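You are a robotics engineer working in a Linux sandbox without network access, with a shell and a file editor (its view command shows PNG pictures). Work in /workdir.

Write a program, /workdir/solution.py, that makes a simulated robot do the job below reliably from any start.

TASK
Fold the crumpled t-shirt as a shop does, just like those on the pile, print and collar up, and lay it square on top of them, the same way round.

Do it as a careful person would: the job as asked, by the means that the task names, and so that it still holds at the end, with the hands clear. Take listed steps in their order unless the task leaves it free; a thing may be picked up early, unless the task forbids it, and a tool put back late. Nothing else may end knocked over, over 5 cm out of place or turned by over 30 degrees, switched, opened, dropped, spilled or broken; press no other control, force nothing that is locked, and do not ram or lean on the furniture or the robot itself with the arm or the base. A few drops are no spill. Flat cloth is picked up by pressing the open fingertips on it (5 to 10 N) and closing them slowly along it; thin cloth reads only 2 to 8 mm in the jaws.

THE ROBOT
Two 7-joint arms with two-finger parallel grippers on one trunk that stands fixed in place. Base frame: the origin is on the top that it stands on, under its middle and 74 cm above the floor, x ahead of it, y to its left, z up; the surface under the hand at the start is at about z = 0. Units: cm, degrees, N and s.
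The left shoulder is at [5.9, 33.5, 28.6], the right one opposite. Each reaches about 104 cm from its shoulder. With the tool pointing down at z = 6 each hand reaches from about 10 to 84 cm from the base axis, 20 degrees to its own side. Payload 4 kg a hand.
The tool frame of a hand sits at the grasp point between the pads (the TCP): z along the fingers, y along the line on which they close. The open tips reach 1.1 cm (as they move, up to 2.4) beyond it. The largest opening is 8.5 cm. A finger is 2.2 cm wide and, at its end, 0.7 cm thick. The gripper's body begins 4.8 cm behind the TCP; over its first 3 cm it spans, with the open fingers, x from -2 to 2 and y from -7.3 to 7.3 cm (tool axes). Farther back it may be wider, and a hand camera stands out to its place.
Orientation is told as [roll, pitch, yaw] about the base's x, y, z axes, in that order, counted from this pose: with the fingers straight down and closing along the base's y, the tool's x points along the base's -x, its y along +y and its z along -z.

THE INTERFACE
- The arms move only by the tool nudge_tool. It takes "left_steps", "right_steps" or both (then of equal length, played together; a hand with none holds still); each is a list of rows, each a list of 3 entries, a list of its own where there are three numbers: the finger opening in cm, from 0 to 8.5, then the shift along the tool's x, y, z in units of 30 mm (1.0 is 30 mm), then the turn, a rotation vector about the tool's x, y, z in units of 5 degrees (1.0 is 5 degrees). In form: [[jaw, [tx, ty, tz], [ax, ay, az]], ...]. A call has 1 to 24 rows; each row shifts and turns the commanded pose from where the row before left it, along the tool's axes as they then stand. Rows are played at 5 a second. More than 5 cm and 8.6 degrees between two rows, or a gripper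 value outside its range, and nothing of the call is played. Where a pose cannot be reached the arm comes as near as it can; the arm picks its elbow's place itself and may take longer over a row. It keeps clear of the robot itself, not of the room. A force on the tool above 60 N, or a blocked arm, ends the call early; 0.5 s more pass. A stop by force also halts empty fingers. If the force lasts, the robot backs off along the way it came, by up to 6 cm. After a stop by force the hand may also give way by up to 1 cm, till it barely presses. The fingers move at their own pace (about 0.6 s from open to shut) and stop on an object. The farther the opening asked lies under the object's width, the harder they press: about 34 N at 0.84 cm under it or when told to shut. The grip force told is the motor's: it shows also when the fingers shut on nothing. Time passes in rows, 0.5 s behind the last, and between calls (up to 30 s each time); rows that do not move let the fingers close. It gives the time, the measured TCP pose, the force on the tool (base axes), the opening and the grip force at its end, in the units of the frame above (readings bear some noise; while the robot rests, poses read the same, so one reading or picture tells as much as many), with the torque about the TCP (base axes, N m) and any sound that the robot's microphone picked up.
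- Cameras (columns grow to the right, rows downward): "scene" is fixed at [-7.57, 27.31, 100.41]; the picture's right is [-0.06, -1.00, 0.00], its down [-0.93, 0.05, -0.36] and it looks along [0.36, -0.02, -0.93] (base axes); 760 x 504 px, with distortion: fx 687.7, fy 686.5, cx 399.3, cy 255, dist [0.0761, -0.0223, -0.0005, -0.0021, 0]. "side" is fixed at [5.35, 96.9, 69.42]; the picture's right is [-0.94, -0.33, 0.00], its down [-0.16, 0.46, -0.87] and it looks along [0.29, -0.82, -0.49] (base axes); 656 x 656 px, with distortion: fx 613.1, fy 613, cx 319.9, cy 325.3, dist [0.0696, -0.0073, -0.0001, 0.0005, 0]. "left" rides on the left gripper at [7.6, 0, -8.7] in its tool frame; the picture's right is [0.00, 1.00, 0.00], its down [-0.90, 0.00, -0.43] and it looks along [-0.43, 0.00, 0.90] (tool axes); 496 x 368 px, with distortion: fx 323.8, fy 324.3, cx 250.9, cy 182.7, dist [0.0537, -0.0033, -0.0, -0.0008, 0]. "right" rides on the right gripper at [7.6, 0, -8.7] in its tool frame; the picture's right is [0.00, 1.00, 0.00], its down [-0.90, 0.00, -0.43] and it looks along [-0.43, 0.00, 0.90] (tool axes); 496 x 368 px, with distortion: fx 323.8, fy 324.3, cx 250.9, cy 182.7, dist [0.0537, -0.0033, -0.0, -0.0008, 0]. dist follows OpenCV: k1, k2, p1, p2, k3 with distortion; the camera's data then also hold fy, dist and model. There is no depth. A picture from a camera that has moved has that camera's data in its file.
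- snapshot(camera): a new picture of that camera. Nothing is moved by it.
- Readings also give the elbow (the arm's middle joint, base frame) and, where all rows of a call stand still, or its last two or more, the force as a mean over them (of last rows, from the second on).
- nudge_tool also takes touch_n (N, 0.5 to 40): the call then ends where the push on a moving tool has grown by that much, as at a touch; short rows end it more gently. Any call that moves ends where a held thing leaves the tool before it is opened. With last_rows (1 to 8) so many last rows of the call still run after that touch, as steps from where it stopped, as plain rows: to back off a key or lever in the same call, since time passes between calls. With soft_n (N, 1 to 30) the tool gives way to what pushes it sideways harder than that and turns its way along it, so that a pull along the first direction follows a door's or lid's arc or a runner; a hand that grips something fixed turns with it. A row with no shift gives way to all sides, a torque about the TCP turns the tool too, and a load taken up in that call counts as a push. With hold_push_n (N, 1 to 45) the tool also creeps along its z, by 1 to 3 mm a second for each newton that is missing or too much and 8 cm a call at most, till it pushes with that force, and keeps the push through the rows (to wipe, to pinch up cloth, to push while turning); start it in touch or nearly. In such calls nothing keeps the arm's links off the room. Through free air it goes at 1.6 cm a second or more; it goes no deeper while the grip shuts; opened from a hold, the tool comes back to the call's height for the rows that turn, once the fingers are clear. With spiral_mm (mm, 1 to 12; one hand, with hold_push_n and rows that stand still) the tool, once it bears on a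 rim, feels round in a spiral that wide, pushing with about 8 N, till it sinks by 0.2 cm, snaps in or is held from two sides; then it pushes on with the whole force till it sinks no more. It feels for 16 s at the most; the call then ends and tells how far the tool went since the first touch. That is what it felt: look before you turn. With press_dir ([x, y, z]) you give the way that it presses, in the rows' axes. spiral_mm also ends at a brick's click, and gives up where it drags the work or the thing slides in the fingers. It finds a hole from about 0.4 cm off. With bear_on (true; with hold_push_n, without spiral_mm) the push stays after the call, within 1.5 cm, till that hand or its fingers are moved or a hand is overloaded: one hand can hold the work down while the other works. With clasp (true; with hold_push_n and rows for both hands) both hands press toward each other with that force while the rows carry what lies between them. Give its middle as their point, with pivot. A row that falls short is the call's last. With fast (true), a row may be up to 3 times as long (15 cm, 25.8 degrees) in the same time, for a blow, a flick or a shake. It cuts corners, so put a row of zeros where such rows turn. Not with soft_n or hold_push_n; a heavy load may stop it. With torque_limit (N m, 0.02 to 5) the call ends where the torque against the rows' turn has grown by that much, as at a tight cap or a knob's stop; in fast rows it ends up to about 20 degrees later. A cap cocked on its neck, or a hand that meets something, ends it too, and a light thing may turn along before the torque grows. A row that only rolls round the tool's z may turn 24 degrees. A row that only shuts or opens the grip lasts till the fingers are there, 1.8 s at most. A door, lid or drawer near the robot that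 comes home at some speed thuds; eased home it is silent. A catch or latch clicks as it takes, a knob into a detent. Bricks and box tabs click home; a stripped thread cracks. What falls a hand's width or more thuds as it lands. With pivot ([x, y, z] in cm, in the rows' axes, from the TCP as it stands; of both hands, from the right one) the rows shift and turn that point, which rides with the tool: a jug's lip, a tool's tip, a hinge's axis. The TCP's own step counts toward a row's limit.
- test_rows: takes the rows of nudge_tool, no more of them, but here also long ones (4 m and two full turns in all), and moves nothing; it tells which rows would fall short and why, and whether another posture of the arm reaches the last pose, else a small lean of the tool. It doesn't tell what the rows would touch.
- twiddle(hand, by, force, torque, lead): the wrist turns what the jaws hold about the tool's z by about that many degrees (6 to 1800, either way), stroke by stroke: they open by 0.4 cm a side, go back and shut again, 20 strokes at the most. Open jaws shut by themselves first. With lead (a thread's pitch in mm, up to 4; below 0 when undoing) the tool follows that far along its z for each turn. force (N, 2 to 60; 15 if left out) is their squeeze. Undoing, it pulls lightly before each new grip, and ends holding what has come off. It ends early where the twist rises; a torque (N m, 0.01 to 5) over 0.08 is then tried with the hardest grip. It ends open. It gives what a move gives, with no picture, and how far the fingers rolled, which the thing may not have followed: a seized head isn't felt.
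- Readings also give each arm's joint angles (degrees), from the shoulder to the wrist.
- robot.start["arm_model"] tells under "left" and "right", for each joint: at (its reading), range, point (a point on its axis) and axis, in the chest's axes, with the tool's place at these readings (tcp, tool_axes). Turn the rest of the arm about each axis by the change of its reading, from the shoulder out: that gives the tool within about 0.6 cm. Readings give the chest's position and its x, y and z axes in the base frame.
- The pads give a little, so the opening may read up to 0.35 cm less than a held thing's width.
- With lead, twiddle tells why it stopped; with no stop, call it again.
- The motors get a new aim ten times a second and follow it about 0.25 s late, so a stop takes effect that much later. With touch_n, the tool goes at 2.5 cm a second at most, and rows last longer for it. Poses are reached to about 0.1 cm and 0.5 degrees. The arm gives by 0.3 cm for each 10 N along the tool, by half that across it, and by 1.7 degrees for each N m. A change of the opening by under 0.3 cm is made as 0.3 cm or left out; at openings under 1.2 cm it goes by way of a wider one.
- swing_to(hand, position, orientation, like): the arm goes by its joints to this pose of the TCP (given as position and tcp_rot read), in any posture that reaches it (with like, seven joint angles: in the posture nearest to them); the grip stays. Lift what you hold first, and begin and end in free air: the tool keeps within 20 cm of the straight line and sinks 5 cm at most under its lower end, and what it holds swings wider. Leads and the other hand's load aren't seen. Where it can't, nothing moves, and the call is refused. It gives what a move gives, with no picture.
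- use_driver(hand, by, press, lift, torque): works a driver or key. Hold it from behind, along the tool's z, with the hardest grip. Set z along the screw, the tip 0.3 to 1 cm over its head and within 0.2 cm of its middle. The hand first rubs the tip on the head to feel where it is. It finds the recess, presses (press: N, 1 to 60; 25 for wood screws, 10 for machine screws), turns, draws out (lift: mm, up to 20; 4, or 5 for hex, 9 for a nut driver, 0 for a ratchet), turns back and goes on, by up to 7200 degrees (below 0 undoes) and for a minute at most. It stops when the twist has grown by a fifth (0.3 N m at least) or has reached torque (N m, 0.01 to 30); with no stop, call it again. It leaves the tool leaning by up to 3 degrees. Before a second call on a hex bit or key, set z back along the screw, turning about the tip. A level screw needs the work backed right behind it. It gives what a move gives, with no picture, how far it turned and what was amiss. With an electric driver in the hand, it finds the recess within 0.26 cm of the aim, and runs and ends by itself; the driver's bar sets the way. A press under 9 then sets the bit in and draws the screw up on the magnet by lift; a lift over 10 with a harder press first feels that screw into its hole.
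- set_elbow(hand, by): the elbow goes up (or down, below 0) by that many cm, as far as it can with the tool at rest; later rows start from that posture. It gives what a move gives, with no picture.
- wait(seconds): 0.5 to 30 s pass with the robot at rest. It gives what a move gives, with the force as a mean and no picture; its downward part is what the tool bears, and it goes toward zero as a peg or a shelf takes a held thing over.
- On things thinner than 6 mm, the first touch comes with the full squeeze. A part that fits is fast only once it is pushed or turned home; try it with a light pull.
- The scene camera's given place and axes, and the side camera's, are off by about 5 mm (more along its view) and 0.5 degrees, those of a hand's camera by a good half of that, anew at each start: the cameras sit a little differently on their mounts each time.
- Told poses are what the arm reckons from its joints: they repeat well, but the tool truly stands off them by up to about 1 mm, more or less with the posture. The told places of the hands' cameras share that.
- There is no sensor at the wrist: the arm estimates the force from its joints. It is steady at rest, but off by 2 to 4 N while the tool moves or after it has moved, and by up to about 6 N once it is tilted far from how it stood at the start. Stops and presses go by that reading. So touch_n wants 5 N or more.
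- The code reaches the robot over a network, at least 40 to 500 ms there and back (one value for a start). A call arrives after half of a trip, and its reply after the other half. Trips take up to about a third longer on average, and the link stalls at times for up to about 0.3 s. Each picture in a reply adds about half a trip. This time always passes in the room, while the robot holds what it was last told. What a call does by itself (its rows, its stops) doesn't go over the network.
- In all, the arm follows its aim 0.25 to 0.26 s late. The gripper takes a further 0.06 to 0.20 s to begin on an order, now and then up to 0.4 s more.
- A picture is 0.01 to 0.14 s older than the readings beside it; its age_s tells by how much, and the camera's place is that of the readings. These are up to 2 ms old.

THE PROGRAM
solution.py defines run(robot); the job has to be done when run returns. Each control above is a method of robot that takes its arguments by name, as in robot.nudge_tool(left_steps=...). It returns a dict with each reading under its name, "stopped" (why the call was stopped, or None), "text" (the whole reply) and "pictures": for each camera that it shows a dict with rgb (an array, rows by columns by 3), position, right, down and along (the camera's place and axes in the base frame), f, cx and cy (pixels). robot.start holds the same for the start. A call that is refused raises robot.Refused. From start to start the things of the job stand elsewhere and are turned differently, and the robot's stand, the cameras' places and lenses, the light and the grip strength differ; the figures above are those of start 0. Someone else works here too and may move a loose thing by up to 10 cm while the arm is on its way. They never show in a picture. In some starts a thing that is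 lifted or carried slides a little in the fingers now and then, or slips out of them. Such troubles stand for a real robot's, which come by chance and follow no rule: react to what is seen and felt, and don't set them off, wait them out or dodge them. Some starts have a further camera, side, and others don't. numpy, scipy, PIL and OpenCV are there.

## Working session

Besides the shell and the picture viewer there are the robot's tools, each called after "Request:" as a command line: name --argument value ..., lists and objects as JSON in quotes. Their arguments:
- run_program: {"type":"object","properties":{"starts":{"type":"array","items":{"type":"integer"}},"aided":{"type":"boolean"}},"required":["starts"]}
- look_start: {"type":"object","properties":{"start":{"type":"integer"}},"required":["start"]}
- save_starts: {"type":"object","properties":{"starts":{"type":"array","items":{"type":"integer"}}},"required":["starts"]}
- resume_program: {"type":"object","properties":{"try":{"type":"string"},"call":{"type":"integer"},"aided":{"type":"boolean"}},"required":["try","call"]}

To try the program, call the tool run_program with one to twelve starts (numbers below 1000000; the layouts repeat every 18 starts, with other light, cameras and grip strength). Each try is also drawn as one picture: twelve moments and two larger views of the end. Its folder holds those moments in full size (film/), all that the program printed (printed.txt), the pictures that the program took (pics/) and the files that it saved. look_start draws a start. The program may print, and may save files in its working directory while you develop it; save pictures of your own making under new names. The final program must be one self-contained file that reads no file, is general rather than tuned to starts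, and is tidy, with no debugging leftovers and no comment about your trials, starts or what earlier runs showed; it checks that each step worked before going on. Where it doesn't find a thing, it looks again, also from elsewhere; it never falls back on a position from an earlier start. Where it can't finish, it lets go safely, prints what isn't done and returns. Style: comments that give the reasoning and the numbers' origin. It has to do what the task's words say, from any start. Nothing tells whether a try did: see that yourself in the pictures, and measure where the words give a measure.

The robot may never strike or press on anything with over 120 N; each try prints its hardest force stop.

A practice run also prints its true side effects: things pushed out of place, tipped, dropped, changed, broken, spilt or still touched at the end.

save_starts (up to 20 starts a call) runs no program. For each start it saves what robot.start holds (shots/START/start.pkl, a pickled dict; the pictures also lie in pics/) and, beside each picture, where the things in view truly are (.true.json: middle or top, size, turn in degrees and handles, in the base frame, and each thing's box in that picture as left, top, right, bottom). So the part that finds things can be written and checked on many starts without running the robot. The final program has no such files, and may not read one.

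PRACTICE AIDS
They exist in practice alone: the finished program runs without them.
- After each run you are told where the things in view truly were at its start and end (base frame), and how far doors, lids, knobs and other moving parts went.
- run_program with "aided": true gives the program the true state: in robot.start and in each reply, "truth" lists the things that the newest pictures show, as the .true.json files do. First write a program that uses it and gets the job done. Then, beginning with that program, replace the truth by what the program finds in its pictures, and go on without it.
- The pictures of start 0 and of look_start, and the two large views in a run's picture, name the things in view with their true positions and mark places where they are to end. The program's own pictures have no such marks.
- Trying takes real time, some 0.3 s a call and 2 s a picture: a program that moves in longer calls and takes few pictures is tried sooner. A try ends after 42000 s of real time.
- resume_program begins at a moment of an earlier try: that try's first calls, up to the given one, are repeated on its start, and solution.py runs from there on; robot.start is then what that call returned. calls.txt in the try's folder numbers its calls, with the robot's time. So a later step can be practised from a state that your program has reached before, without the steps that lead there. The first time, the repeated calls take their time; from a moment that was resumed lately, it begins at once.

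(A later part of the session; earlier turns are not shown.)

View /workdir/view/a.png

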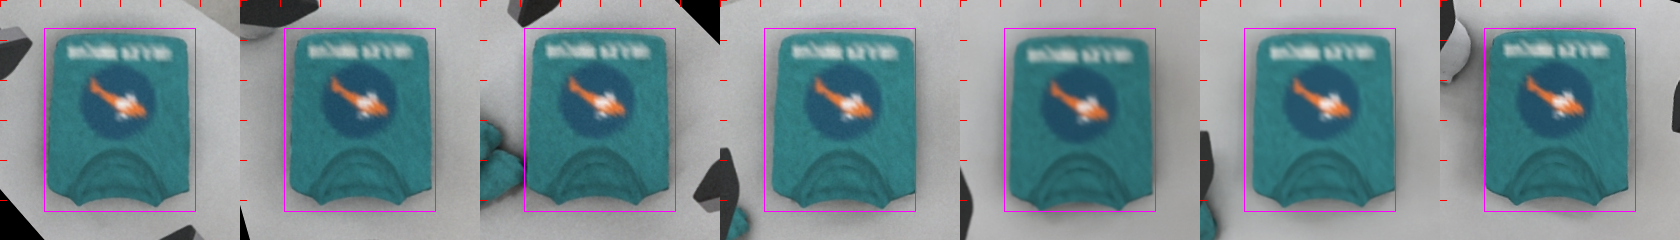

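```bash
cd /workdir && ls && cat build.sh && wc -l dev/*.py && cat dev/a_base.py
```

```text
build.sh
dev
dv.py
fake.py
geo.py
mont.py
pics
runs
shots
solution.py
start0
t_mask.py
t_pile0.py
t_room.py
t_wall.py
tables.pkl
view
#!/bin/bash
cd /workdir; cat dev/[a-h]_*.py "$@" dev/harness.py > solution.py; python3 -c "import ast;ast.parse(open('solution.py').read())"
  233 dev/a_base.py
  102 dev/b_room.py
  131 dev/c_plan.py
  108 dev/d_arms.py
   62 dev/e_eyes.py
   39 dev/harness.py
   69 dev/lib0.py
   11 dev/x1.py
  755 total
import itertools

import cv2
import numpy as np
from scipy import ndimage
from scipy.optimize import minimize
from scipy.spatial.transform import Rotation

HANDS = ('left', 'right')
OTHER = {'left': 'right', 'right': 'left'}
UP = np.array([0., 0., 1.])


class Trouble(Exception):
    """A step could not be planned, or did not go as planned."""


# ---------------------------------------------------------------- geometry

def unit(v):
    v = np.asarray(v, float)
    return v / np.maximum(np.linalg.norm(v, axis=-1, keepdims=True), 1e-9)


def heading(deg):
    return np.array([np.cos(np.radians(deg)), np.sin(np.radians(deg))])


def bearing(v):
    return np.degrees(np.arctan2(v[1], v[0]))


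def wrap(deg):
    return (deg + 180) % 360 - 180


def turn2(deg):
    c, s = heading(deg)
    return np.array([[c, -s], [s, c]])


def at(xy, z):
    return np.array([xy[0], xy[1], z], float)


def about(axis, deg):
    """Rotation matrices about base axis 0, 1 or 2; deg may be an array."""
    a = np.radians(np.asarray(deg, float))
    i, j = (axis + 1) % 3, (axis + 2) % 3
    R = np.zeros(a.shape + (3, 3))
    R[..., axis, axis] = 1
    R[..., i, i] = R[..., j, j] = np.cos(a)
    R[..., j, i] = np.sin(a)
    R[..., i, j] = -np.sin(a)
    return R


TOOL_DOWN = np.diag([-1., 1., -1.])


def tool(yaw, pitch=0., roll=0.):
    """Tool axes for told angles. At pitch 0 the hand's camera looks toward the yaw;
    a positive pitch tips the fingers toward the camera's side."""
    return about(2, yaw) @ about(1, pitch) @ about(0, roll) @ TOOL_DOWN


def told_angles(R):
    return Rotation.from_matrix(R @ TOOL_DOWN).as_euler('xyz', degrees=True)


def turn_between(A, B):
    return Rotation.from_matrix(A.T @ B).as_rotvec(degrees=True)


# ---------------------------------------------------------------- cameras

def project(cam, points):
    """Pixels of base-frame points; far outside the picture for what the lens cannot see."""
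    d = np.asarray(points, float) - cam['position']
    depth = d @ cam['along']
    x, y = (d @ cam[k] / np.maximum(depth, 1e-3) for k in ('right', 'down'))
    k1, k2, p1, p2, k3 = cam.get('dist', np.zeros(5))
    r2 = np.minimum(x * x + y * y, 2.0)
    gain = 1 + r2 * (k1 + r2 * (k2 + r2 * k3))
    u = x * gain + 2 * p1 * x * y + p2 * (r2 + 2 * x * x)
    v = y * gain + 2 * p2 * x * y + p1 * (r2 + 2 * y * y)
    pixel = np.stack([cam['cx'] + cam['f'] * u, cam['cy'] + cam.get('fy', cam['f']) * v], -1)
    return np.where(((depth < 1) | (r2 >= 2.0))[..., None], -1e4, pixel)


def on_plane(cam, pixels, z):
    """Where the rays through these pixels meet the level z."""
    K = np.array([[cam['f'], 0, cam['cx']], [0, cam.get('fy', cam['f']), cam['cy']], [0, 0, 1]])
    xy = cv2.undistortPoints(np.asarray(pixels, float).reshape(-1, 1, 2), K,
                             np.asarray(cam.get('dist', np.zeros(5)), float)).reshape(-1, 2)
    ray = xy[:, :1] * cam['right'] + xy[:, 1:] * cam['down'] + cam['along']
    reach = (z - cam['position'][2]) / np.minimum(ray[:, 2], -0.05)
    return (cam['position'] + ray * reach[:, None])[:, :2]


class Chart:
    """A square map of a level plane; its columns run along `angle`, its rows 90 degrees on."""

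    def __init__(self, centre, half, scale, angle=0.):
        self.centre, self.scale, self.axes = np.asarray(centre, float), scale, turn2(angle)
        self.n = int(2 * half * scale)

    def world(self, pixels):
        return self.centre + (np.asarray(pixels) - (self.n - 1) / 2) / self.scale @ self.axes.T

    def pixel(self, xy):
        return (np.asarray(xy) - self.centre) @ self.axes * self.scale + (self.n - 1) / 2

    def cells(self):
        return self.world(np.stack(np.meshgrid(np.arange(self.n), np.arange(self.n)), -1))

    def warp(self, cam, z, *images):
        xy = self.cells()
        uv = project(cam, np.dstack([xy, np.full(xy.shape[:2], z)])).astype(np.float32)
        return [cv2.remap(np.asarray(im, np.float32), uv[..., 0], uv[..., 1], cv2.INTER_LINEAR) for im in images]

    def fill(self, polygon):
        out = np.zeros((self.n, self.n), np.uint8)
        cv2.fillPoly(out, [np.round(self.pixel(polygon) * 16).astype(np.int32)], 1, shift=4)
        return out > 0

    def read(self, image, xy):
        p = self.pixel(xy)
        return ndimage.map_coordinates(np.asarray(image, np.float32), [p[..., 1], p[..., 0]], order=1, mode='nearest')


def disc(radius):
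    r = max(1, int(round(radius)))
    return cv2.getStructuringElement(cv2.MORPH_ELLIPSE, (2 * r + 1, 2 * r + 1))


def grow(mask, radius):
    return cv2.dilate(mask.astype(np.uint8), disc(radius)) > 0


def shrink(mask, radius):
    return cv2.erode(mask.astype(np.uint8), disc(radius)) > 0


# ---------------------------------------------------------------- the robot's body

# Link lengths as read off robot.start['arm_model']; its side offsets (under 1 cm) are left to the margins.
SHOULDER = {'left': np.array([6., 33., 28.6]), 'right': np.array([6., -33., 28.6])}
MIRROR = {'left': 1, 'right': -1}
UPPER_ARM, FOREARM, WRIST_TO_TCP = 42.1, 31.4, 31.0
JOINT_LIMIT = np.array([175, 126, 175, 145, 175, 117, 175])
LENS = np.array([7.6, 0., -8.7])
LENS_PITCH = 25.5  # the pitch at which a hand's camera looks straight down
# Balls (x, y, z, radius) that cover the hand, in tool axes: fingers, knuckles, body, camera, wrist module.
HAND_BALLS = np.array([[0, 2, -1, 2.2], [0, -2, -1, 2.2], [0, 4, -6, 3.4], [0, -4, -6, 3.4], [0, 0, -11, 4.8],
                       [8, 0, -9.5, 2.8], [0, 0, -16, 4.6], [5.5, 2.5, -16, 3], [5.5, -2.5, -16, 3],
                       [0, 0, -21, 4.6], [0, 0, -26, 4.8], [0, 0, -31, 6]])
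# Balls that cover the camera mast between the arms, as triangulated from the fixed cameras.
MAST = np.array([[1.5, 0, 5, 6], [-6, 0, 7, 6], [-12, 0, 78, 9]]
                + [[0.5 - 0.22 * z, 0, z, 3] for z in range(12, 76, 4)])


def forward(hand, q):
    """Elbow, wrist and tool axes for joint angles q[..., 7]."""
    q, s = np.asarray(q, float), MIRROR[hand]
    R = about(2, -s * q[..., 0]) @ about(1, q[..., 1])
    elbow = SHOULDER[hand] + UPPER_ARM * R[..., 2]
    R = R @ about(2, s * q[..., 2]) @ about(1, q[..., 3])
    wrist = elbow + FOREARM * R[..., 2]
    return elbow, wrist, R @ about(2, s * q[..., 4]) @ about(1, q[..., 5]) @ about(2, s * q[..., 6] + 180)


def inverse(hand, p, R):
    """Joint angles with the elbow up, the posture the arm itself keeps to; NaN out of reach."""
    s = MIRROR[hand]
    w = p - WRIST_TO_TCP * R[..., 2] - SHOULDER[hand]
    azimuth = np.degrees(np.arctan2(w[..., 1], w[..., 0]))
    span = np.linalg.norm(w, axis=-1)
    with np.errstate(invalid='ignore'):
        bend = np.arccos((span ** 2 - UPPER_ARM ** 2 - FOREARM ** 2) / (2 * UPPER_ARM * FOREARM))
    lean = np.arccos(w[..., 2] / span) - np.arctan2(FOREARM * np.sin(bend), UPPER_ARM + FOREARM * np.cos(bend))
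    W = np.swapaxes(about(2, azimuth) @ about(1, np.degrees(lean + bend)), -1, -2) @ R
    wrist = np.degrees([np.arctan2(W[..., 1, 2], W[..., 0, 2]), np.arccos(np.clip(W[..., 2, 2], -1, 1)),
                        np.arctan2(-W[..., 2, 1], W[..., 2, 0])])
    return np.stack([-s * azimuth, np.degrees(lean), 0 * span, np.degrees(bend),
                     s * wrist[0], wrist[1], s * wrist[2]], -1)


def arm_balls(hand, q):
    """Balls [..., n, 4] that cover the moving links; the hand's come last."""
    elbow, wrist, R = forward(hand, q)
    shoulder = np.broadcast_to(SHOULDER[hand], elbow.shape)
    links = [shoulder + t * (elbow - shoulder) for t in np.linspace(0.16, 1, 7)]
    links += [elbow + t * (wrist - elbow) for t in (0.2, 0.4, 0.6, 0.8)]
    tcp = wrist + WRIST_TO_TCP * R[..., 2]
    centres = np.concatenate([np.stack(links, -2), tcp[..., None, :] + HAND_BALLS[:, :3] @ np.swapaxes(R, -1, -2)], -2)
    radii = np.r_[6, 5.2, 5, 5, 5, 5.5, 7, 5.5, 5, 5, 5, HAND_BALLS[:, 3]]
    return np.concatenate([centres, np.broadcast_to(radii[:, None], centres.shape[:-1] + (1,))], -1)


def column_balls(hand):
    return np.array([[*SHOULDER[hand][:2], z, r] for z, r in ((3, 5), (9, 5), (15, 5), (21, 5.5), (28, 7))])


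def gap_between(a, b):
    """The narrowest gap between two sets of balls."""
    d = np.linalg.norm(a[..., :, None, :3] - b[..., None, :, :3], axis=-1) - a[..., :, None, 3] - b[..., None, :, 3]
    return d.min((-1, -2))


def hidden_by_robot(cam, name, joints):
    """The pixels of a picture that the robot covers."""
    h, w = cam['rgb'].shape[:2]
    mask = np.zeros((h, w), np.uint8)
    balls = [MAST] + [column_balls(k) for k in HANDS]
    for k in HANDS:
        arm = arm_balls(k, joints[k])
        balls.append(arm[:-len(HAND_BALLS)] if k == name else arm)
    balls = np.vstack(balls)
    shell = unit([d for d in itertools.product((-1, 0, 1), repeat=3) if any(d)])
    for outline in project(cam, balls[:, None, :3] + shell * (balls[:, None, 3:] + 1.5)):
        outline = outline[outline[:, 0] > -5e3]
        if len(outline) > 2:
            cv2.fillConvexPoly(mask, cv2.convexHull(outline.astype(np.int32)), 1)
    if name in HANDS:
        # The hand's own open fingers: blocks from 4 cm out, 1.5 cm beyond the TCP and back.
        for side in (-1, 1):
            block = np.array(list(itertools.product((-1.6, 1.6), (3.9 * side, 6.2 * side), (1.6, -4.5)))) - LENS
            view = dict(cam, position=np.zeros(3), right=np.array([0, 1., 0]),
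                        down=np.array([-.902, 0, -.431]), along=np.array([-.431, 0, .902]))
            outline = np.vstack([project(view, block), [[w / 2 + side * w * 0.6, h * 0.85], [w / 2 + side * w * 0.6, h * 1.2]]])
            cv2.fillConvexPoly(mask, cv2.convexHull(outline.astype(np.int32)), 1)
    return mask > 0
```

```bash
cd /workdir && cat dev/b_room.py dev/c_plan.py
```

```text
# ---------------------------------------------------------------- the room

def cloth_pixels(rgb):
    """Teal and the print's blue. The table is grey and the wall brown, so neither lacks this much red."""
    r, g, b = np.moveaxis(cv2.GaussianBlur(np.asarray(rgb, np.float32), (0, 0), 0.7), -1, 0)
    return ((g + b) / 2 - r > 0.24 * np.maximum(g, b) + 3) & (b > 0.75 * g)


class Room:
    """The table top as a rectangle, and which of its sides have a wall, voted from every picture so far."""

    def __init__(self):
        self.chart = Chart((10, 0), 130, 1.0)
        self.seen, self.alike, self.joined, self.wood = np.zeros((4, self.chart.n, self.chart.n))
        # The robot stands on the table, so the strip that joins its three feet is table.
        self.feet = np.array([[x + dx, y + dy] for x, y in ((6, 33), (6, -33), (0, 0))
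                              for dx, dy in ((3, 0), (-3, 0), (0, 3), (0, -3))], float)
        self.top = self.chart.fill(cv2.convexHull(self.feet.astype(np.float32))[:, 0])
        self.pile = None
        self.shaded = np.linalg.norm(self.chart.cells()[:, :, None] - self.feet, axis=-1).min(-1) < 6

    def add(self, cam):
        """Vote for the cells that are smooth and of the table's colour, and against the others."""
        rgb = cv2.GaussianBlur(cam['rgb'].astype(np.float32), (0, 0), 1.5) + 2
        light = np.log(rgb.mean(-1))
        rough = np.hypot(cv2.Sobel(light, -1, 1, 0), cv2.Sobel(light, -1, 0, 1)) / 8
        cloth = cloth_pixels(cam['rgb'])
        rgb, rough, free, cloth = self.chart.warp(cam, 0, rgb, cv2.dilate(rough, disc(1)), ~cam['hidden'], cloth)
        free = (free > 0.99) & ~grow(cloth > 0.2, 4) & ~self.shaded
        sample = free & self.top
        if sample.sum() < 40:
            return
        tint = np.log(np.maximum(rgb, 1) / np.median(rgb[sample], 0))
        light, warmth = tint.mean(-1), tint[..., 0] - tint[..., 2]
        alike = (abs(warmth) < 0.055) & (light > -0.35) & (light < 0.3) & (rough < 0.012)
        # Grey flagstones have the table's colour, but an edge always parts them from it.
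        parts = ndimage.label(alike & free)[0]
        self.joined += np.isin(parts, parts[sample & alike])
        self.alike += free & alike
        self.seen += free
        self.wood += free * ((warmth > 0.13) & (light < -0.3))

    def fit(self):
        """The rectangle round the feet that gathers the most votes; unseen cells count slightly against."""
        score = np.select([self.seen == 0, 2 * self.alike < self.seen, self.joined > 0], [-0.05, -8, 1], 0.3)
        best = max(self._fit_at(score, a) for a in range(0, 90, 3))
        _, self.angle, lo, hi = max(self._fit_at(score, best[1] + a) for a in np.arange(-2, 2.1, 0.5))
        self.axes, self.lo, self.hi = turn2(self.angle), np.array(lo), np.array(hi)
        self.corners = np.array([lo, (hi[0], lo[1]), hi, (lo[0], hi[1])]) @ self.axes.T
        self.top |= shrink(self.chart.fill(self.corners), 3) & (score > 0)
        self.sides = [(s * self.axes[:, k], s * bound[k]) for k in (0, 1) for s, bound in ((-1, lo), (1, hi))]
        cells = self.chart.cells()
        wood = []
        for i, (normal, offset) in enumerate(self.sides):
            k = 1 - i // 2
            beyond, along = cells @ normal - offset, cells @ self.axes[:, k]
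            strip = (beyond > 2) & (beyond < 14) & (along > lo[k]) & (along < hi[k])
            wood.append((self.wood[strip].sum() + 30) / (self.seen[strip].sum() + 50))
        # The table is pushed up to the wall with its woodiest long side; a sign on that wall is flush with the
        # edge. Any other side that may have a wall beyond it gets 15 cm of air.
        k = int(np.argmin(self.hi - self.lo))
        self.back = 2 * k + int(wood[2 * k + 1] > wood[2 * k])
        self.walls = [(normal, offset + (1 if i == self.back else 15)) for i, (normal, offset) in enumerate(self.sides)
                      if i == self.back or (wood[i] > 0.45 and i // 2 != k)]

    def _fit_at(self, score, angle):
        turned = Chart((0, 0), 130, 1.0, angle)
        total = cv2.integral(self.chart.read(score, turned.cells()).astype(np.float64))
        feet = turned.pixel(self.feet).astype(int)
        (u0, v0), (u1, v1) = feet.min(0), feet.max(0)
        a, b, c, d = u0, u1, v0, v1
        for _ in range(5):
            run = total[d] - total[c]
            a, b = np.argmin(run[:u0 + 1]), u1 + np.argmax(run[u1:])
            run = total[:, b] - total[:, a]
            c, d = np.argmin(run[:v0 + 1]), v1 + np.argmax(run[v1:])
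        half = turned.n / 2
        return run[d] - run[c], angle, (a - half, c - half), (b - half, d - half)

    def clearance(self, balls):
        """How far balls [..., n, 4] keep from the walls, the table and the pile."""
        xy, z, r = balls[..., :2], balls[..., 2], balls[..., 3]
        gap = z - r + 1
        for normal, offset in self.walls:
            gap = np.minimum(gap, offset - xy @ normal - r)
        if self.pile:
            outside = np.maximum(abs(self.pile.local(xy)) - self.pile.size / 2, 0)
            gap = np.minimum(gap, np.sqrt((outside ** 2).sum(-1) + np.maximum(z - self.pile.top, 0) ** 2) - r + 1)
        return gap.min(-1)

    def elbow_room(self, xy):
        """How far points on the table lie from the robot's feet, the pile and the wall; and from the open edges."""
        blocked = np.minimum(self.sides[self.back][1] + 1 - xy @ self.sides[self.back][0], 99)
        for x, y, r in ((6, 33, 5), (6, -33, 5), (0, 0, 5.5)):
            blocked = np.minimum(blocked, np.linalg.norm(xy - (x, y), axis=-1) - r)
        if self.pile:
            outside = abs(self.pile.local(xy)) - self.pile.size / 2 - 0.7
            blocked = np.minimum(blocked, np.linalg.norm(np.maximum(outside, 0), axis=-1) + np.minimum(outside.max(-1), 0))
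        # The fitted rectangle is about 1 cm shy of each true edge, whose blur votes against it.
        return blocked, np.min([offset + 1 - xy @ normal for normal, offset in self.sides], 0)


# ---------------------------------------------------------------- planning the arms

TIP = 2.3  # the nearly shut fingertips reach this far beyond the TCP; paths are told for that point
SELF_GAP = 1.5  # kept between the robot's own parts, beyond the balls that cover them
LEAN_STEP = 8
LEANS = np.array([(x, y) for x in range(-48, 49, LEAN_STEP) for y in range(-48, 49, LEAN_STEP)
                  if np.hypot(x, y) < 51], float)
LEAN_CHANGE = np.linalg.norm(LEANS[:, None] - LEANS, axis=-1)
FIXED_PARTS = {h: np.vstack([MAST, column_balls(OTHER[h])]) for h in HANDS}


def leaned(yaw, lean):
    """Tool axes at this yaw, with the hand's body leaning from upright by the level vector `lean` (degrees)."""
    lean = np.asarray(lean, float)
    axis = np.stack([-lean[..., 1], lean[..., 0], 0 * lean[..., 0]], -1)
    tilt = Rotation.from_rotvec(axis.reshape(-1, 3), degrees=True).as_matrix().reshape(lean.shape[:-1] + (3, 3))
    return tilt @ tool(yaw)


def joints_for(hand, tip, R):
    return inverse(hand, tip - TIP * R[..., 2], R)


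def slack(room, hand, q, other=None):
    """The least room (cm) that postures q leave to anything; 4 degrees to a joint's end count as 1 cm."""
    lost = np.isnan(q).any(-1)
    q = np.nan_to_num(q)
    balls = arm_balls(hand, q)
    gaps = [room.clearance(balls), gap_between(balls, FIXED_PARTS[hand]) - SELF_GAP,
            gap_between(balls[..., -len(HAND_BALLS):, :], column_balls(hand)) - SELF_GAP,
            (JOINT_LIMIT - (8, 5, 0, 3, 70, 5, 14) - abs(q)).min(-1) / 4,
            (q[..., 3] - 22) / 4, (q[..., 5] - 14) / 4]  # a straight elbow or wrist is singular
    if other is not None:
        gaps.append(gap_between(balls, other) - SELF_GAP)
    return np.where(lost, -20, np.min(gaps, 0))


class Track:
    """One hand's way: fingertip points, the tool's yaw at each, and the lean that the planner adds."""

    def __init__(self, hand, tips, yaws, lean=(0, 0)):
        self.hand, self.tips = hand, np.asarray(tips, float)
        self.yaws = np.broadcast_to(np.asarray(yaws, float), len(self.tips))
        self.leans = np.tile(np.asarray(lean, float), (len(self.tips), 1))

    def axes(self):
        return leaned(self.yaws, self.leans)

    def joints(self):
        return joints_for(self.hand, self.tips, self.axes())

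    def balls(self):
        return arm_balls(self.hand, np.nan_to_num(self.joints()))

    def poses(self):
        return [(tip - TIP * R[:, 2], R) for tip, R in zip(self.tips, self.axes())]

    def choose_leans(self, room, other):
        """Lean as little as reach and clearance allow: a shortest path over a grid of leans."""
        R = leaned(self.yaws[:, None], np.broadcast_to(LEANS, (len(self.tips),) + LEANS.shape))
        room_left = slack(room, self.hand, joints_for(self.hand, self.tips[:, None], R), other[:, None])
        cost = (LEANS ** 2).sum(-1) / 900 + 3 * np.maximum(1.2 - room_left, 0) ** 2 + 30 * (room_left < 0)
        change = np.where(LEAN_CHANGE < 2.3 * LEAN_STEP, (LEAN_CHANGE / 14) ** 2, 1e4)
        total, back = (np.linalg.norm(LEANS - self.leans[0], axis=-1) / 5) ** 2, []
        for row in cost[1:]:
            ways = total[:, None] + change
            back.append(ways.argmin(0))
            total = ways.min(0) + row
        nodes = [int(total.argmin())]
        for step in back[:0:-1]:
            nodes.append(step[nodes[-1]])
        self.leans[1:] = LEANS[nodes[::-1]]


def settle_leans(room, tracks, idle=None):
    """Give the tracks (equally long, played together) their leans; returns the least slack on the way."""
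    count = len(tracks[0].tips)

    def others(track):
        return next((t.balls() for t in tracks if t is not track), None) if len(tracks) > 1 \
            else np.broadcast_to(idle, (count,) + idle.shape)

    def worst():
        # A jump of a wrist joint means that it would have to turn through its end.
        return min(-20 if abs(np.diff(t.joints(), axis=0)).max() > 100 else
                   slack(room, t.hand, t.joints(), others(t)).min() for t in tracks)

    for t in tracks:
        t.choose_leans(room, others(t)[:, -len(HAND_BALLS):-len(HAND_BALLS) + 4] if len(tracks) > 1 else others(t))
    for t in tracks * 2 if len(tracks) > 1 else []:
        if worst() > 1:
            break
        t.choose_leans(room, others(t))
    return worst()


def route(room, hand, start, goal, other):
    """Joint waypoints from start to goal, clear of everything and above the cloth; None if there are none."""
    ends = np.array([start, goal], float)
    least = min(0.5, slack(room, hand, ends, other).min() - 0.3)
    floor = min(11, (arm_balls(hand, ends)[..., 2] - arm_balls(hand, ends)[..., 3]).min() - 1)

    def free(a, b):
        q = np.linspace(a, b, 3 + int(abs(b - a)[:4].max() / 4 + abs(b - a)[4:].max() / 15))
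        balls = arm_balls(hand, q)
        return slack(room, hand, q, other).min() >= least and (balls[..., 2] - balls[..., 3]).min() >= floor

    if free(*ends):
        return [ends[1]]
    # Detours: the arm drawn in or raised, at the bearing of either end or between them.
    shapes = [(-12, 100, 92), (-25, 125, 80), (-8, 78, 108), (10, 95, 75), (-30, 100, 108), (5, 125, 50)]
    bearings = [e[0] + e[2] * np.cos(np.radians(e[1])) for e in ends]
    vias = [[np.array([b, s[0], 0, s[1], 0, s[2], w]) for s in shapes for w in ends[:, 6]]
            for b in (bearings[0], np.mean(bearings), bearings[1])]
    ways = [[v] for v in sum(vias, [])] + [[a, b] for a, b in zip(vias[0], vias[2])]
    for way in sorted(ways, key=lambda w: abs(np.diff([ends[0], *w, ends[1]], axis=0)).sum()):
        stops = [ends[0], *way, ends[1]]
        if all(free(a, b) for a, b in zip(stops, stops[1:])):
            return stops[1:]
    return None


def parking(room, hand, away_from):
    """The drawn-in posture that keeps the arm farthest from these balls."""
    q = np.array([[b, lean, 0, bend, 0, 180 - lean - bend, 0] for b in range(-160, 161, 10)
                  for lean, bend in ((-10, 100), (-20, 122))], float)
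    apart = gap_between(arm_balls(hand, q)[:, 5:], away_from)
    score = np.minimum(apart, 28) - 10 * np.maximum(1.5 - slack(room, hand, q), 0) - abs(q[:, 0]) / 40
    return q[score.argmax()]
```

```bash
cd /workdir && cat dev/d_arms.py dev/e_eyes.py dev/harness.py dev/x1.py dv.py fake.py mont.py
```

```text
# ---------------------------------------------------------------- moving the arms

class Arms:
    """The robot's calls in base-frame terms."""

    def __init__(self, robot, room):
        self.robot, self.room, self.state = robot, room, robot.start
        self.jaw = {h: 8.5 for h in HANDS}

    def pose(self, hand):
        roll, pitch, yaw = self.state[hand + '_tcp_rot']
        return np.array(self.state[hand + '_position'], float), tool(yaw, pitch, roll)

    def tip(self, hand):
        p, R = self.pose(hand)
        return p + TIP * R[:, 2]

    def joints(self, hand):
        return np.array(self.state[hand + '_joint angles'], float)

    def balls(self, hand):
        return arm_balls(hand, self.joints(hand))

    def gap(self, hand):
        return self.state[hand + '_finger_gap']

    def mark(self, name, cam):
        return dict(cam, rgb=balanced(cam['rgb']), hidden=hidden_by_robot(cam, name, {h: self.joints(h) for h in HANDS}))

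    def picture(self, name):
        return self.mark(name, self.robot.snapshot(camera=name)['pictures'][name])

    def _send(self, rows, **options):
        self.state = self.robot.nudge_tool(**{h + '_steps': r for h, r in rows.items()}, **options)

    def play(self, paths, stride=4.8, **options):
        """Run the hands through lists of poses, cut into rows; True if they arrived."""
        here = {h: self.pose(h) for h in paths}
        rows = {h: [] for h in paths}
        most = 24 if options.get('fast') else 8
        for goals in zip(*paths.values()):
            legs = {h: (p - here[h][0], turn_between(here[h][1], R)) for h, (p, R) in zip(paths, goals)}
            n = max(1 + int(max(np.linalg.norm(d) / stride, np.linalg.norm(w) / most)) for d, w in legs.values())
            for (h, (d, w)), goal in zip(legs.items(), goals):
                for i in range(n):
                    R = here[h][1] @ Rotation.from_rotvec(w * i / n, degrees=True).as_matrix()
                    rows[h].append([float(self.jaw[h]), (R.T @ d / n / 3).tolist(), (w / n / 5).tolist()])
                here[h] = goal
        count = len(next(iter(rows.values())))
        for part in np.array_split(np.arange(count), 1 + (count - 1) // 24):
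            self._send({h: [r[i] for i in part] for h, r in rows.items()}, **options)
            if self.state['stopped'] or 'as far as the arm can' in self.state['text']:
                break
        return all(np.linalg.norm(self.pose(h)[0] - here[h][0]) < 1.5 for h in paths)

    def must_play(self, paths, **options):
        if not self.play(paths, **options):
            raise Trouble('an arm did not get along its way: %s' % (self.state['stopped'] or 'out of reach'))

    def work_jaws(self, openings, **options):
        self._send({h: [[float(w), [0, 0, 0], [0, 0, 0]] for w in ws] for h, ws in openings.items()}, **options)
        self.jaw.update({h: ws[-1] for h, ws in openings.items()})

    def _swing(self, hand, goal):
        """By the joints, in pieces whose bow stays well within the 20 cm that swing_to allows."""
        start = self.joints(hand)
        pieces = 1 + int(abs(goal - start)[0] * 0.011)
        for q in np.linspace(start, goal, pieces + 1)[1:]:
            _, wrist, R = forward(hand, q)
            p = wrist + WRIST_TO_TCP * R[:, 2]
            try:
                self.state = self.robot.swing_to(hand=hand, position=p.tolist(), orientation=told_angles(R).tolist(),
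                                                 like=q.tolist())
            except self.robot.Refused:
                _, wrists, axes = forward(hand, np.linspace(self.joints(hand), q, 12)[1:])
                self.play({hand: list(zip(wrists + WRIST_TO_TCP * axes[..., 2], axes))})
            if np.linalg.norm(self.pose(hand)[0] - p) > 2:
                raise Trouble('the %s arm did not get to where it was sent' % hand)

    def find_ways(self, goals):
        """Moves [(hand, waypoints)] that bring the arms to these postures, one making way if need be."""
        orders = [[(h, goals[h]) for h in order] for order in itertools.permutations(goals)]
        for h in HANDS:
            passing = np.vstack([arm_balls(OTHER[h], q) for q in
                                 np.linspace(self.joints(OTHER[h]), goals.get(OTHER[h], self.joints(OTHER[h])), 4)])
            orders.append([(h, parking(self.room, h, passing))] + [(k, goals[k]) for k in (OTHER[h], h) if k in goals])
        for order in orders:
            now, moves = {h: self.joints(h) for h in HANDS}, []
            for hand, goal in order:
                way = route(self.room, hand, now[hand], goal, arm_balls(OTHER[hand], now[OTHER[hand]]))
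                if way is None or slack(self.room, hand, goal, arm_balls(OTHER[hand], now[OTHER[hand]])) < -0.5:
                    break
                moves.append((hand, way))
                now[hand] = goal
            else:
                return moves
        return None

    def travel(self, goals):
        moves = self.find_ways(goals)
        if moves is None:
            raise Trouble('no free way for the arms')
        for hand, way in moves:
            for q in way:
                if abs(q - self.joints(hand)).max() > 3:
                    self._swing(hand, q)


# ---------------------------------------------------------------- looking

def balanced(rgb):
    """The picture with the table, its largest bright and colourless part, made a neutral 180."""
    px = rgb[::4, ::4].reshape(-1, 3).astype(np.float32)
    plain = px[np.ptp(px, axis=1) < 0.27 * px.max(1)]
    if len(plain) < 300:
        return rgb.astype(np.float32)
    light = plain.sum(1)
    return rgb * (180 / np.maximum(np.median(plain[light >= np.median(light)], 0), 1)).astype(np.float32)


def in_view(lens, eye, R, points, balls):
    """Which points a hand's camera at `eye` would see past its open fingers and the robot's links."""
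    h, w = lens['rgb'].shape[:2]
    u, v = project(dict(lens, position=eye, right=R[:, 1], down=R @ (-.902, 0, -.431), along=R @ (-.431, 0, .902)),
                   points).T
    framed = (u > 6) & (u < w - 6) & (v > 6) & (v < h - 6) & ((v < 0.59 * h) | (abs(u - w / 2) < 0.19 * w))
    rays, centres = points - eye, balls[:, :3] - eye
    t = np.clip(rays @ centres.T / (rays ** 2).sum(1)[:, None], 0, 1)
    return framed & (np.linalg.norm(t[..., None] * rays[:, None] - centres, axis=-1) > balls[:, 3] + 1).all(1)


def look_at(arms, points, heights=(50, 57, 64), avoid=()):
    """A hand's picture of these points from as nearly above as may be, and away from the places in `avoid`."""
    room, centre = arms.room, (points.min(0) + points.max(0)) / 2
    eyes = np.array([centre + (x, y, z) for x in range(-24, 25, 8) for y in range(-24, 25, 8) for z in heights])
    eyes, yaws = np.repeat(eyes, 12, 0), np.tile(np.arange(0, 360, 30), len(eyes))
    off = eyes - centre
    slant = np.degrees(np.arctan2(np.hypot(*off[:, :2].T), off[:, 2]))
    # Aimed 7 degrees past the middle of the picture, whose lower corners the fingers cover.
    R = leaned(0, unit(off[:, :2]) * slant[:, None]) @ TOOL_DOWN @ tool(yaws, LENS_PITCH + 7)
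    cost = (slant / 20) ** 2 + off[:, 2] / 40
    for place in avoid:
        cost += np.maximum(18 - np.linalg.norm((eyes - place)[:, :2], axis=1), 0)
    sight = np.array([[*(centre + (0, 0, z)), np.ptp(points[:, :2], axis=0).max() / 2.5] for z in (0, 25, 50)])
    options = []
    for hand in HANDS:
        other, lens = OTHER[hand], arms.robot.start['pictures'][hand]
        q = inverse(hand, eyes - R @ LENS, R)
        for rest, effort in ((arms.joints(other), 0), (parking(room, other, np.vstack([sight, column_balls(hand)])), .3)):
            beside = arm_balls(other, rest)
            able = np.flatnonzero(slack(room, hand, q, beside) > 1)
            for i in able[np.argsort(cost[able])[:150]]:
                balls = np.vstack([beside, MAST, *map(column_balls, HANDS), arm_balls(hand, q[i])[:-len(HAND_BALLS)]])
                missed = 1 - in_view(lens, eyes[i], R[i], points, balls).mean()
                way = abs(q[i] - arms.joints(hand)).max() / 400
                options.append((20 * missed + cost[i] + effort + way, hand, {other: rest, hand: q[i]}))
    for _, hand, goals in sorted(options, key=lambda o: o[0])[:25]:
        if arms.find_ways(goals) is not None:
            arms.travel(goals)
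            cam = arms.picture(hand)
            room.add(cam)
            return cam
    raise Trouble('no place to look from')


def patch(centre, radius, z=0.):
    """Points that fill a level disc."""
    return np.array([at(centre + radius * r * heading(a), z) for r in (0.5, 1) for a in range(0, 360, 20)])


# ======== development harness (not part of the final program)
import time as _time, pickle as _pickle, traceback as _tb, sys as _sys, builtins as _bi
_log = open('log.txt', 'w'); _t0 = _time.time(); _count = [0]
def print(*a):
    _log.write(' '.join(map(str, a)) + '\n'); _log.flush()
class _Spy:
    def __init__(s, r): s._r = r; s.start = r.start; s.Refused = r.Refused; s.truth = r.start.get('truth')
    def __getattr__(s, name):
        def call(**kw):
            _count[0] += 1
            try: l = getattr(s._r, name)(**kw)
            except s.Refused as e:
                _count[0] -= 1; print('   REFUSED', name, str(e)[:300]); raise
            if l.get('truth'): s.truth = l['truth']
            opts = {k: (len(v) if k.endswith('steps') else np.round(v).tolist() if k == 'like' else v) for k, v in kw.items() if k not in ('position', 'orientation')}
            print(f"   #{_count[0]} {name} {opts} t={l.get('t')} real={_time.time()-_t0:.0f} {l.get('stopped') or ''}")
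            if 't' in l:
                for x in l['text'].splitlines():
                    if not x.startswith(('t:', 'left_', 'right_', 'chest')) and 'allow a turn' not in x: print('      !!', x)
                for h in HANDS:
                    if h + '_steps' in kw or kw.get('hand') == h:
                        print('       ', h, l[h + '_position'], l[h + '_tcp_rot'], 'F', l[h + '_force'], 'gap', l[h + '_finger_gap'], l[h + '_finger_force'], 'q', np.round(l[h + '_joint angles']).astype(int).tolist())
                for t in l.get('truth') or []:
                    if 'neck' in t and name == 'nudge_tool': print('        truth', t['own_corners'], t['neck'], t['lies_open'], t['top_z'])
            return l
        return call
_picture = Arms.picture
def _saving_picture(self, name):
    cam = _picture(self, name)
    _pickle.dump(dict(cam, rgb=cam['rgb'].clip(0, 255).astype(np.uint8), hidden=np.packbits(cam['hidden']), truth=self.robot.truth, name=name), open('cam%03d.pkl' % _count[0], 'wb'))
    return cam
Arms.picture = _saving_picture
_run = run
def run(robot):
    try: _run(_Spy(robot))
    except Exception:
        print(_tb.format_exc()); _bi.print(_tb.format_exc()[-400:])
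def run(robot):
    room = Room(); arms = Arms(robot, room)
    for name in ('scene', 'side', 'left', 'right') * 1:
        if name in robot.start['pictures']:
            room.add(arms.mark(name, robot.start['pictures'][name])); room.fit()
    print(room.angle, room.lo, room.hi)
    heap = [t for t in robot.truth if 'neck' in t][0]['centre']
    look_at(arms, patch(np.array(heap[:2]), 25)); room.fit(); print(room.angle, room.lo, room.hi)
    pile = ([t['centre'] for t in robot.truth if 'folded' in t['name']] + [[2, 52]])[0]
    cam = look_at(arms, patch(np.array(pile[:2]), 16, 6), heights=(35, 42)); room.fit(); print(room.angle, room.lo, room.hi)
    cam = look_at(arms, patch(np.array(pile[:2]), 16, 6), heights=(35, 42), avoid=[cam['position']]); room.fit(); print(room.angle, room.lo, room.hi)
import glob,pickle
for _f in sorted(glob.glob('/workdir/dev/[a-h]_*.py')): exec(open(_f).read())
def loadcam(f):
    c=pickle.load(open(f,'rb')); h,w=c['rgb'].shape[:2]
    c['hidden']=np.unpackbits(c['hidden'])[:h*w].reshape(h,w)>0; c['rgb']=c['rgb'].astype(np.float32); return c
def startcams(i):
    d=pickle.load(open(f'/workdir/shots/{i}/start.pkl','rb')); J={h:d[h+'_joint angles'] for h in HANDS}
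    return {c:dict(p,rgb=balanced(p['rgb']),hidden=hidden_by_robot(p,c,J)) for c,p in d['pictures'].items()}
def tile(ims,cols,f):
    h=max(i.shape[0] for i in ims); w=max(i.shape[1] for i in ims)
    ims=[np.pad(np.clip(i,0,255).astype(np.uint8),((0,h-i.shape[0]),(0,w-i.shape[1]),(0,0))) for i in ims]
    ims+= [ims[0]*0]*(-len(ims)%cols)
    cv2.imwrite(f,np.vstack([np.hstack(ims[i:i+cols]) for i in range(0,len(ims),cols)])[:,:,::-1])
"""kinematic stand-in for quick offline checks of the planning code"""
import pickle,json,numpy as np,glob,sys,os
class Fake:
    class Refused(Exception): pass
    def __init__(s,i,G):
        s.G=G; s.start=pickle.load(open(f'/workdir/shots/{i}/start.pkl','rb')); s.st=dict(s.start)
        T={}
        for f in sorted(glob.glob(f'/workdir/shots/{i}/pics/*.true.json')):
            for t in json.load(open(f))['things']: T[tuple(t['centre'])]=t
        s.start['truth']=list(T.values()); s.st['text']=''
    def _set(s,h,p,R,q):
        s.st=dict(s.st); s.st[h+'_position']=np.round(p,2).tolist(); s.st[h+'_tcp_rot']=s.G['told_angles'](R).round(1).tolist(); s.st[h+'_joint angles']=list(q)
    def swing_to(s,hand,position,orientation,like):
        s._set(hand,position,s.G['tool'](orientation[2],orientation[1],orientation[0]),like); return s.st
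    def nudge_tool(s,**kw):
        G=s.G
        for h in('left','right'):
            if h+'_steps' in kw:
                r=s.st[h+'_tcp_rot']; p=np.array(s.st[h+'_position']); R=G['tool'](r[2],r[1],r[0])
                for j,t,a in kw[h+'_steps']:
                    p=p+R@np.array(t)*3; R=R@G['Rotation'].from_rotvec(np.array(a)*5,degrees=True).as_matrix()
                s._set(h,p,R,G['inverse'](h,p,R)); s.st[h+'_finger_gap']=max(j,.4)
        return s.st
    def wait(s,seconds): return s.st
    def snapshot(s,camera):
        cam=dict(s.start['pictures'][camera]); cam['rgb']=cam['rgb']*0+1
        if camera in('left','right'):
            r=s.st[camera+'_tcp_rot']; R=s.G['tool'](r[2],r[1],r[0]); cam.update(position=s.st[camera+'_position']+R@s.G['LENS'],right=R[:,1],down=R@(-.902,0,-.431),along=R@(-.431,0,.902))
        return {'pictures':{camera:cam}}
if __name__=='__main__':
    os.makedirs('/tmp/fk',exist_ok=True); os.chdir('/tmp/fk')
    for i in map(int,sys.argv[1:]):
        G={}; exec(open('/workdir/solution.py').read(),G); G['run'](Fake(i,G)); print('==',i); os.system("grep -v '^        ' log.txt | cut -c1-150")
import sys,cv2,numpy as np,glob
# mont.py out cols height files...
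out,cols,h=sys.argv[1],int(sys.argv[2]),int(sys.argv[3])
ims=[]
for f in sys.argv[4:]:
    im=cv2.imread(f); im=cv2.resize(im,(int(im.shape[1]*h/im.shape[0]),h),interpolation=cv2.INTER_AREA)
    cv2.putText(im,f.split('/')[-1][:-4],(3,14),0,.5,(0,0,255),1); ims.append(im)
rows=[np.hstack(ims[i:i+cols]) for i in range(0,len(ims),cols)]
W=max(r.shape[1] for r in rows)
cv2.imwrite(out,np.vstack([np.pad(r,((0,0),(0,W-r.shape[1]),(0,0))) for r in rows]))
```

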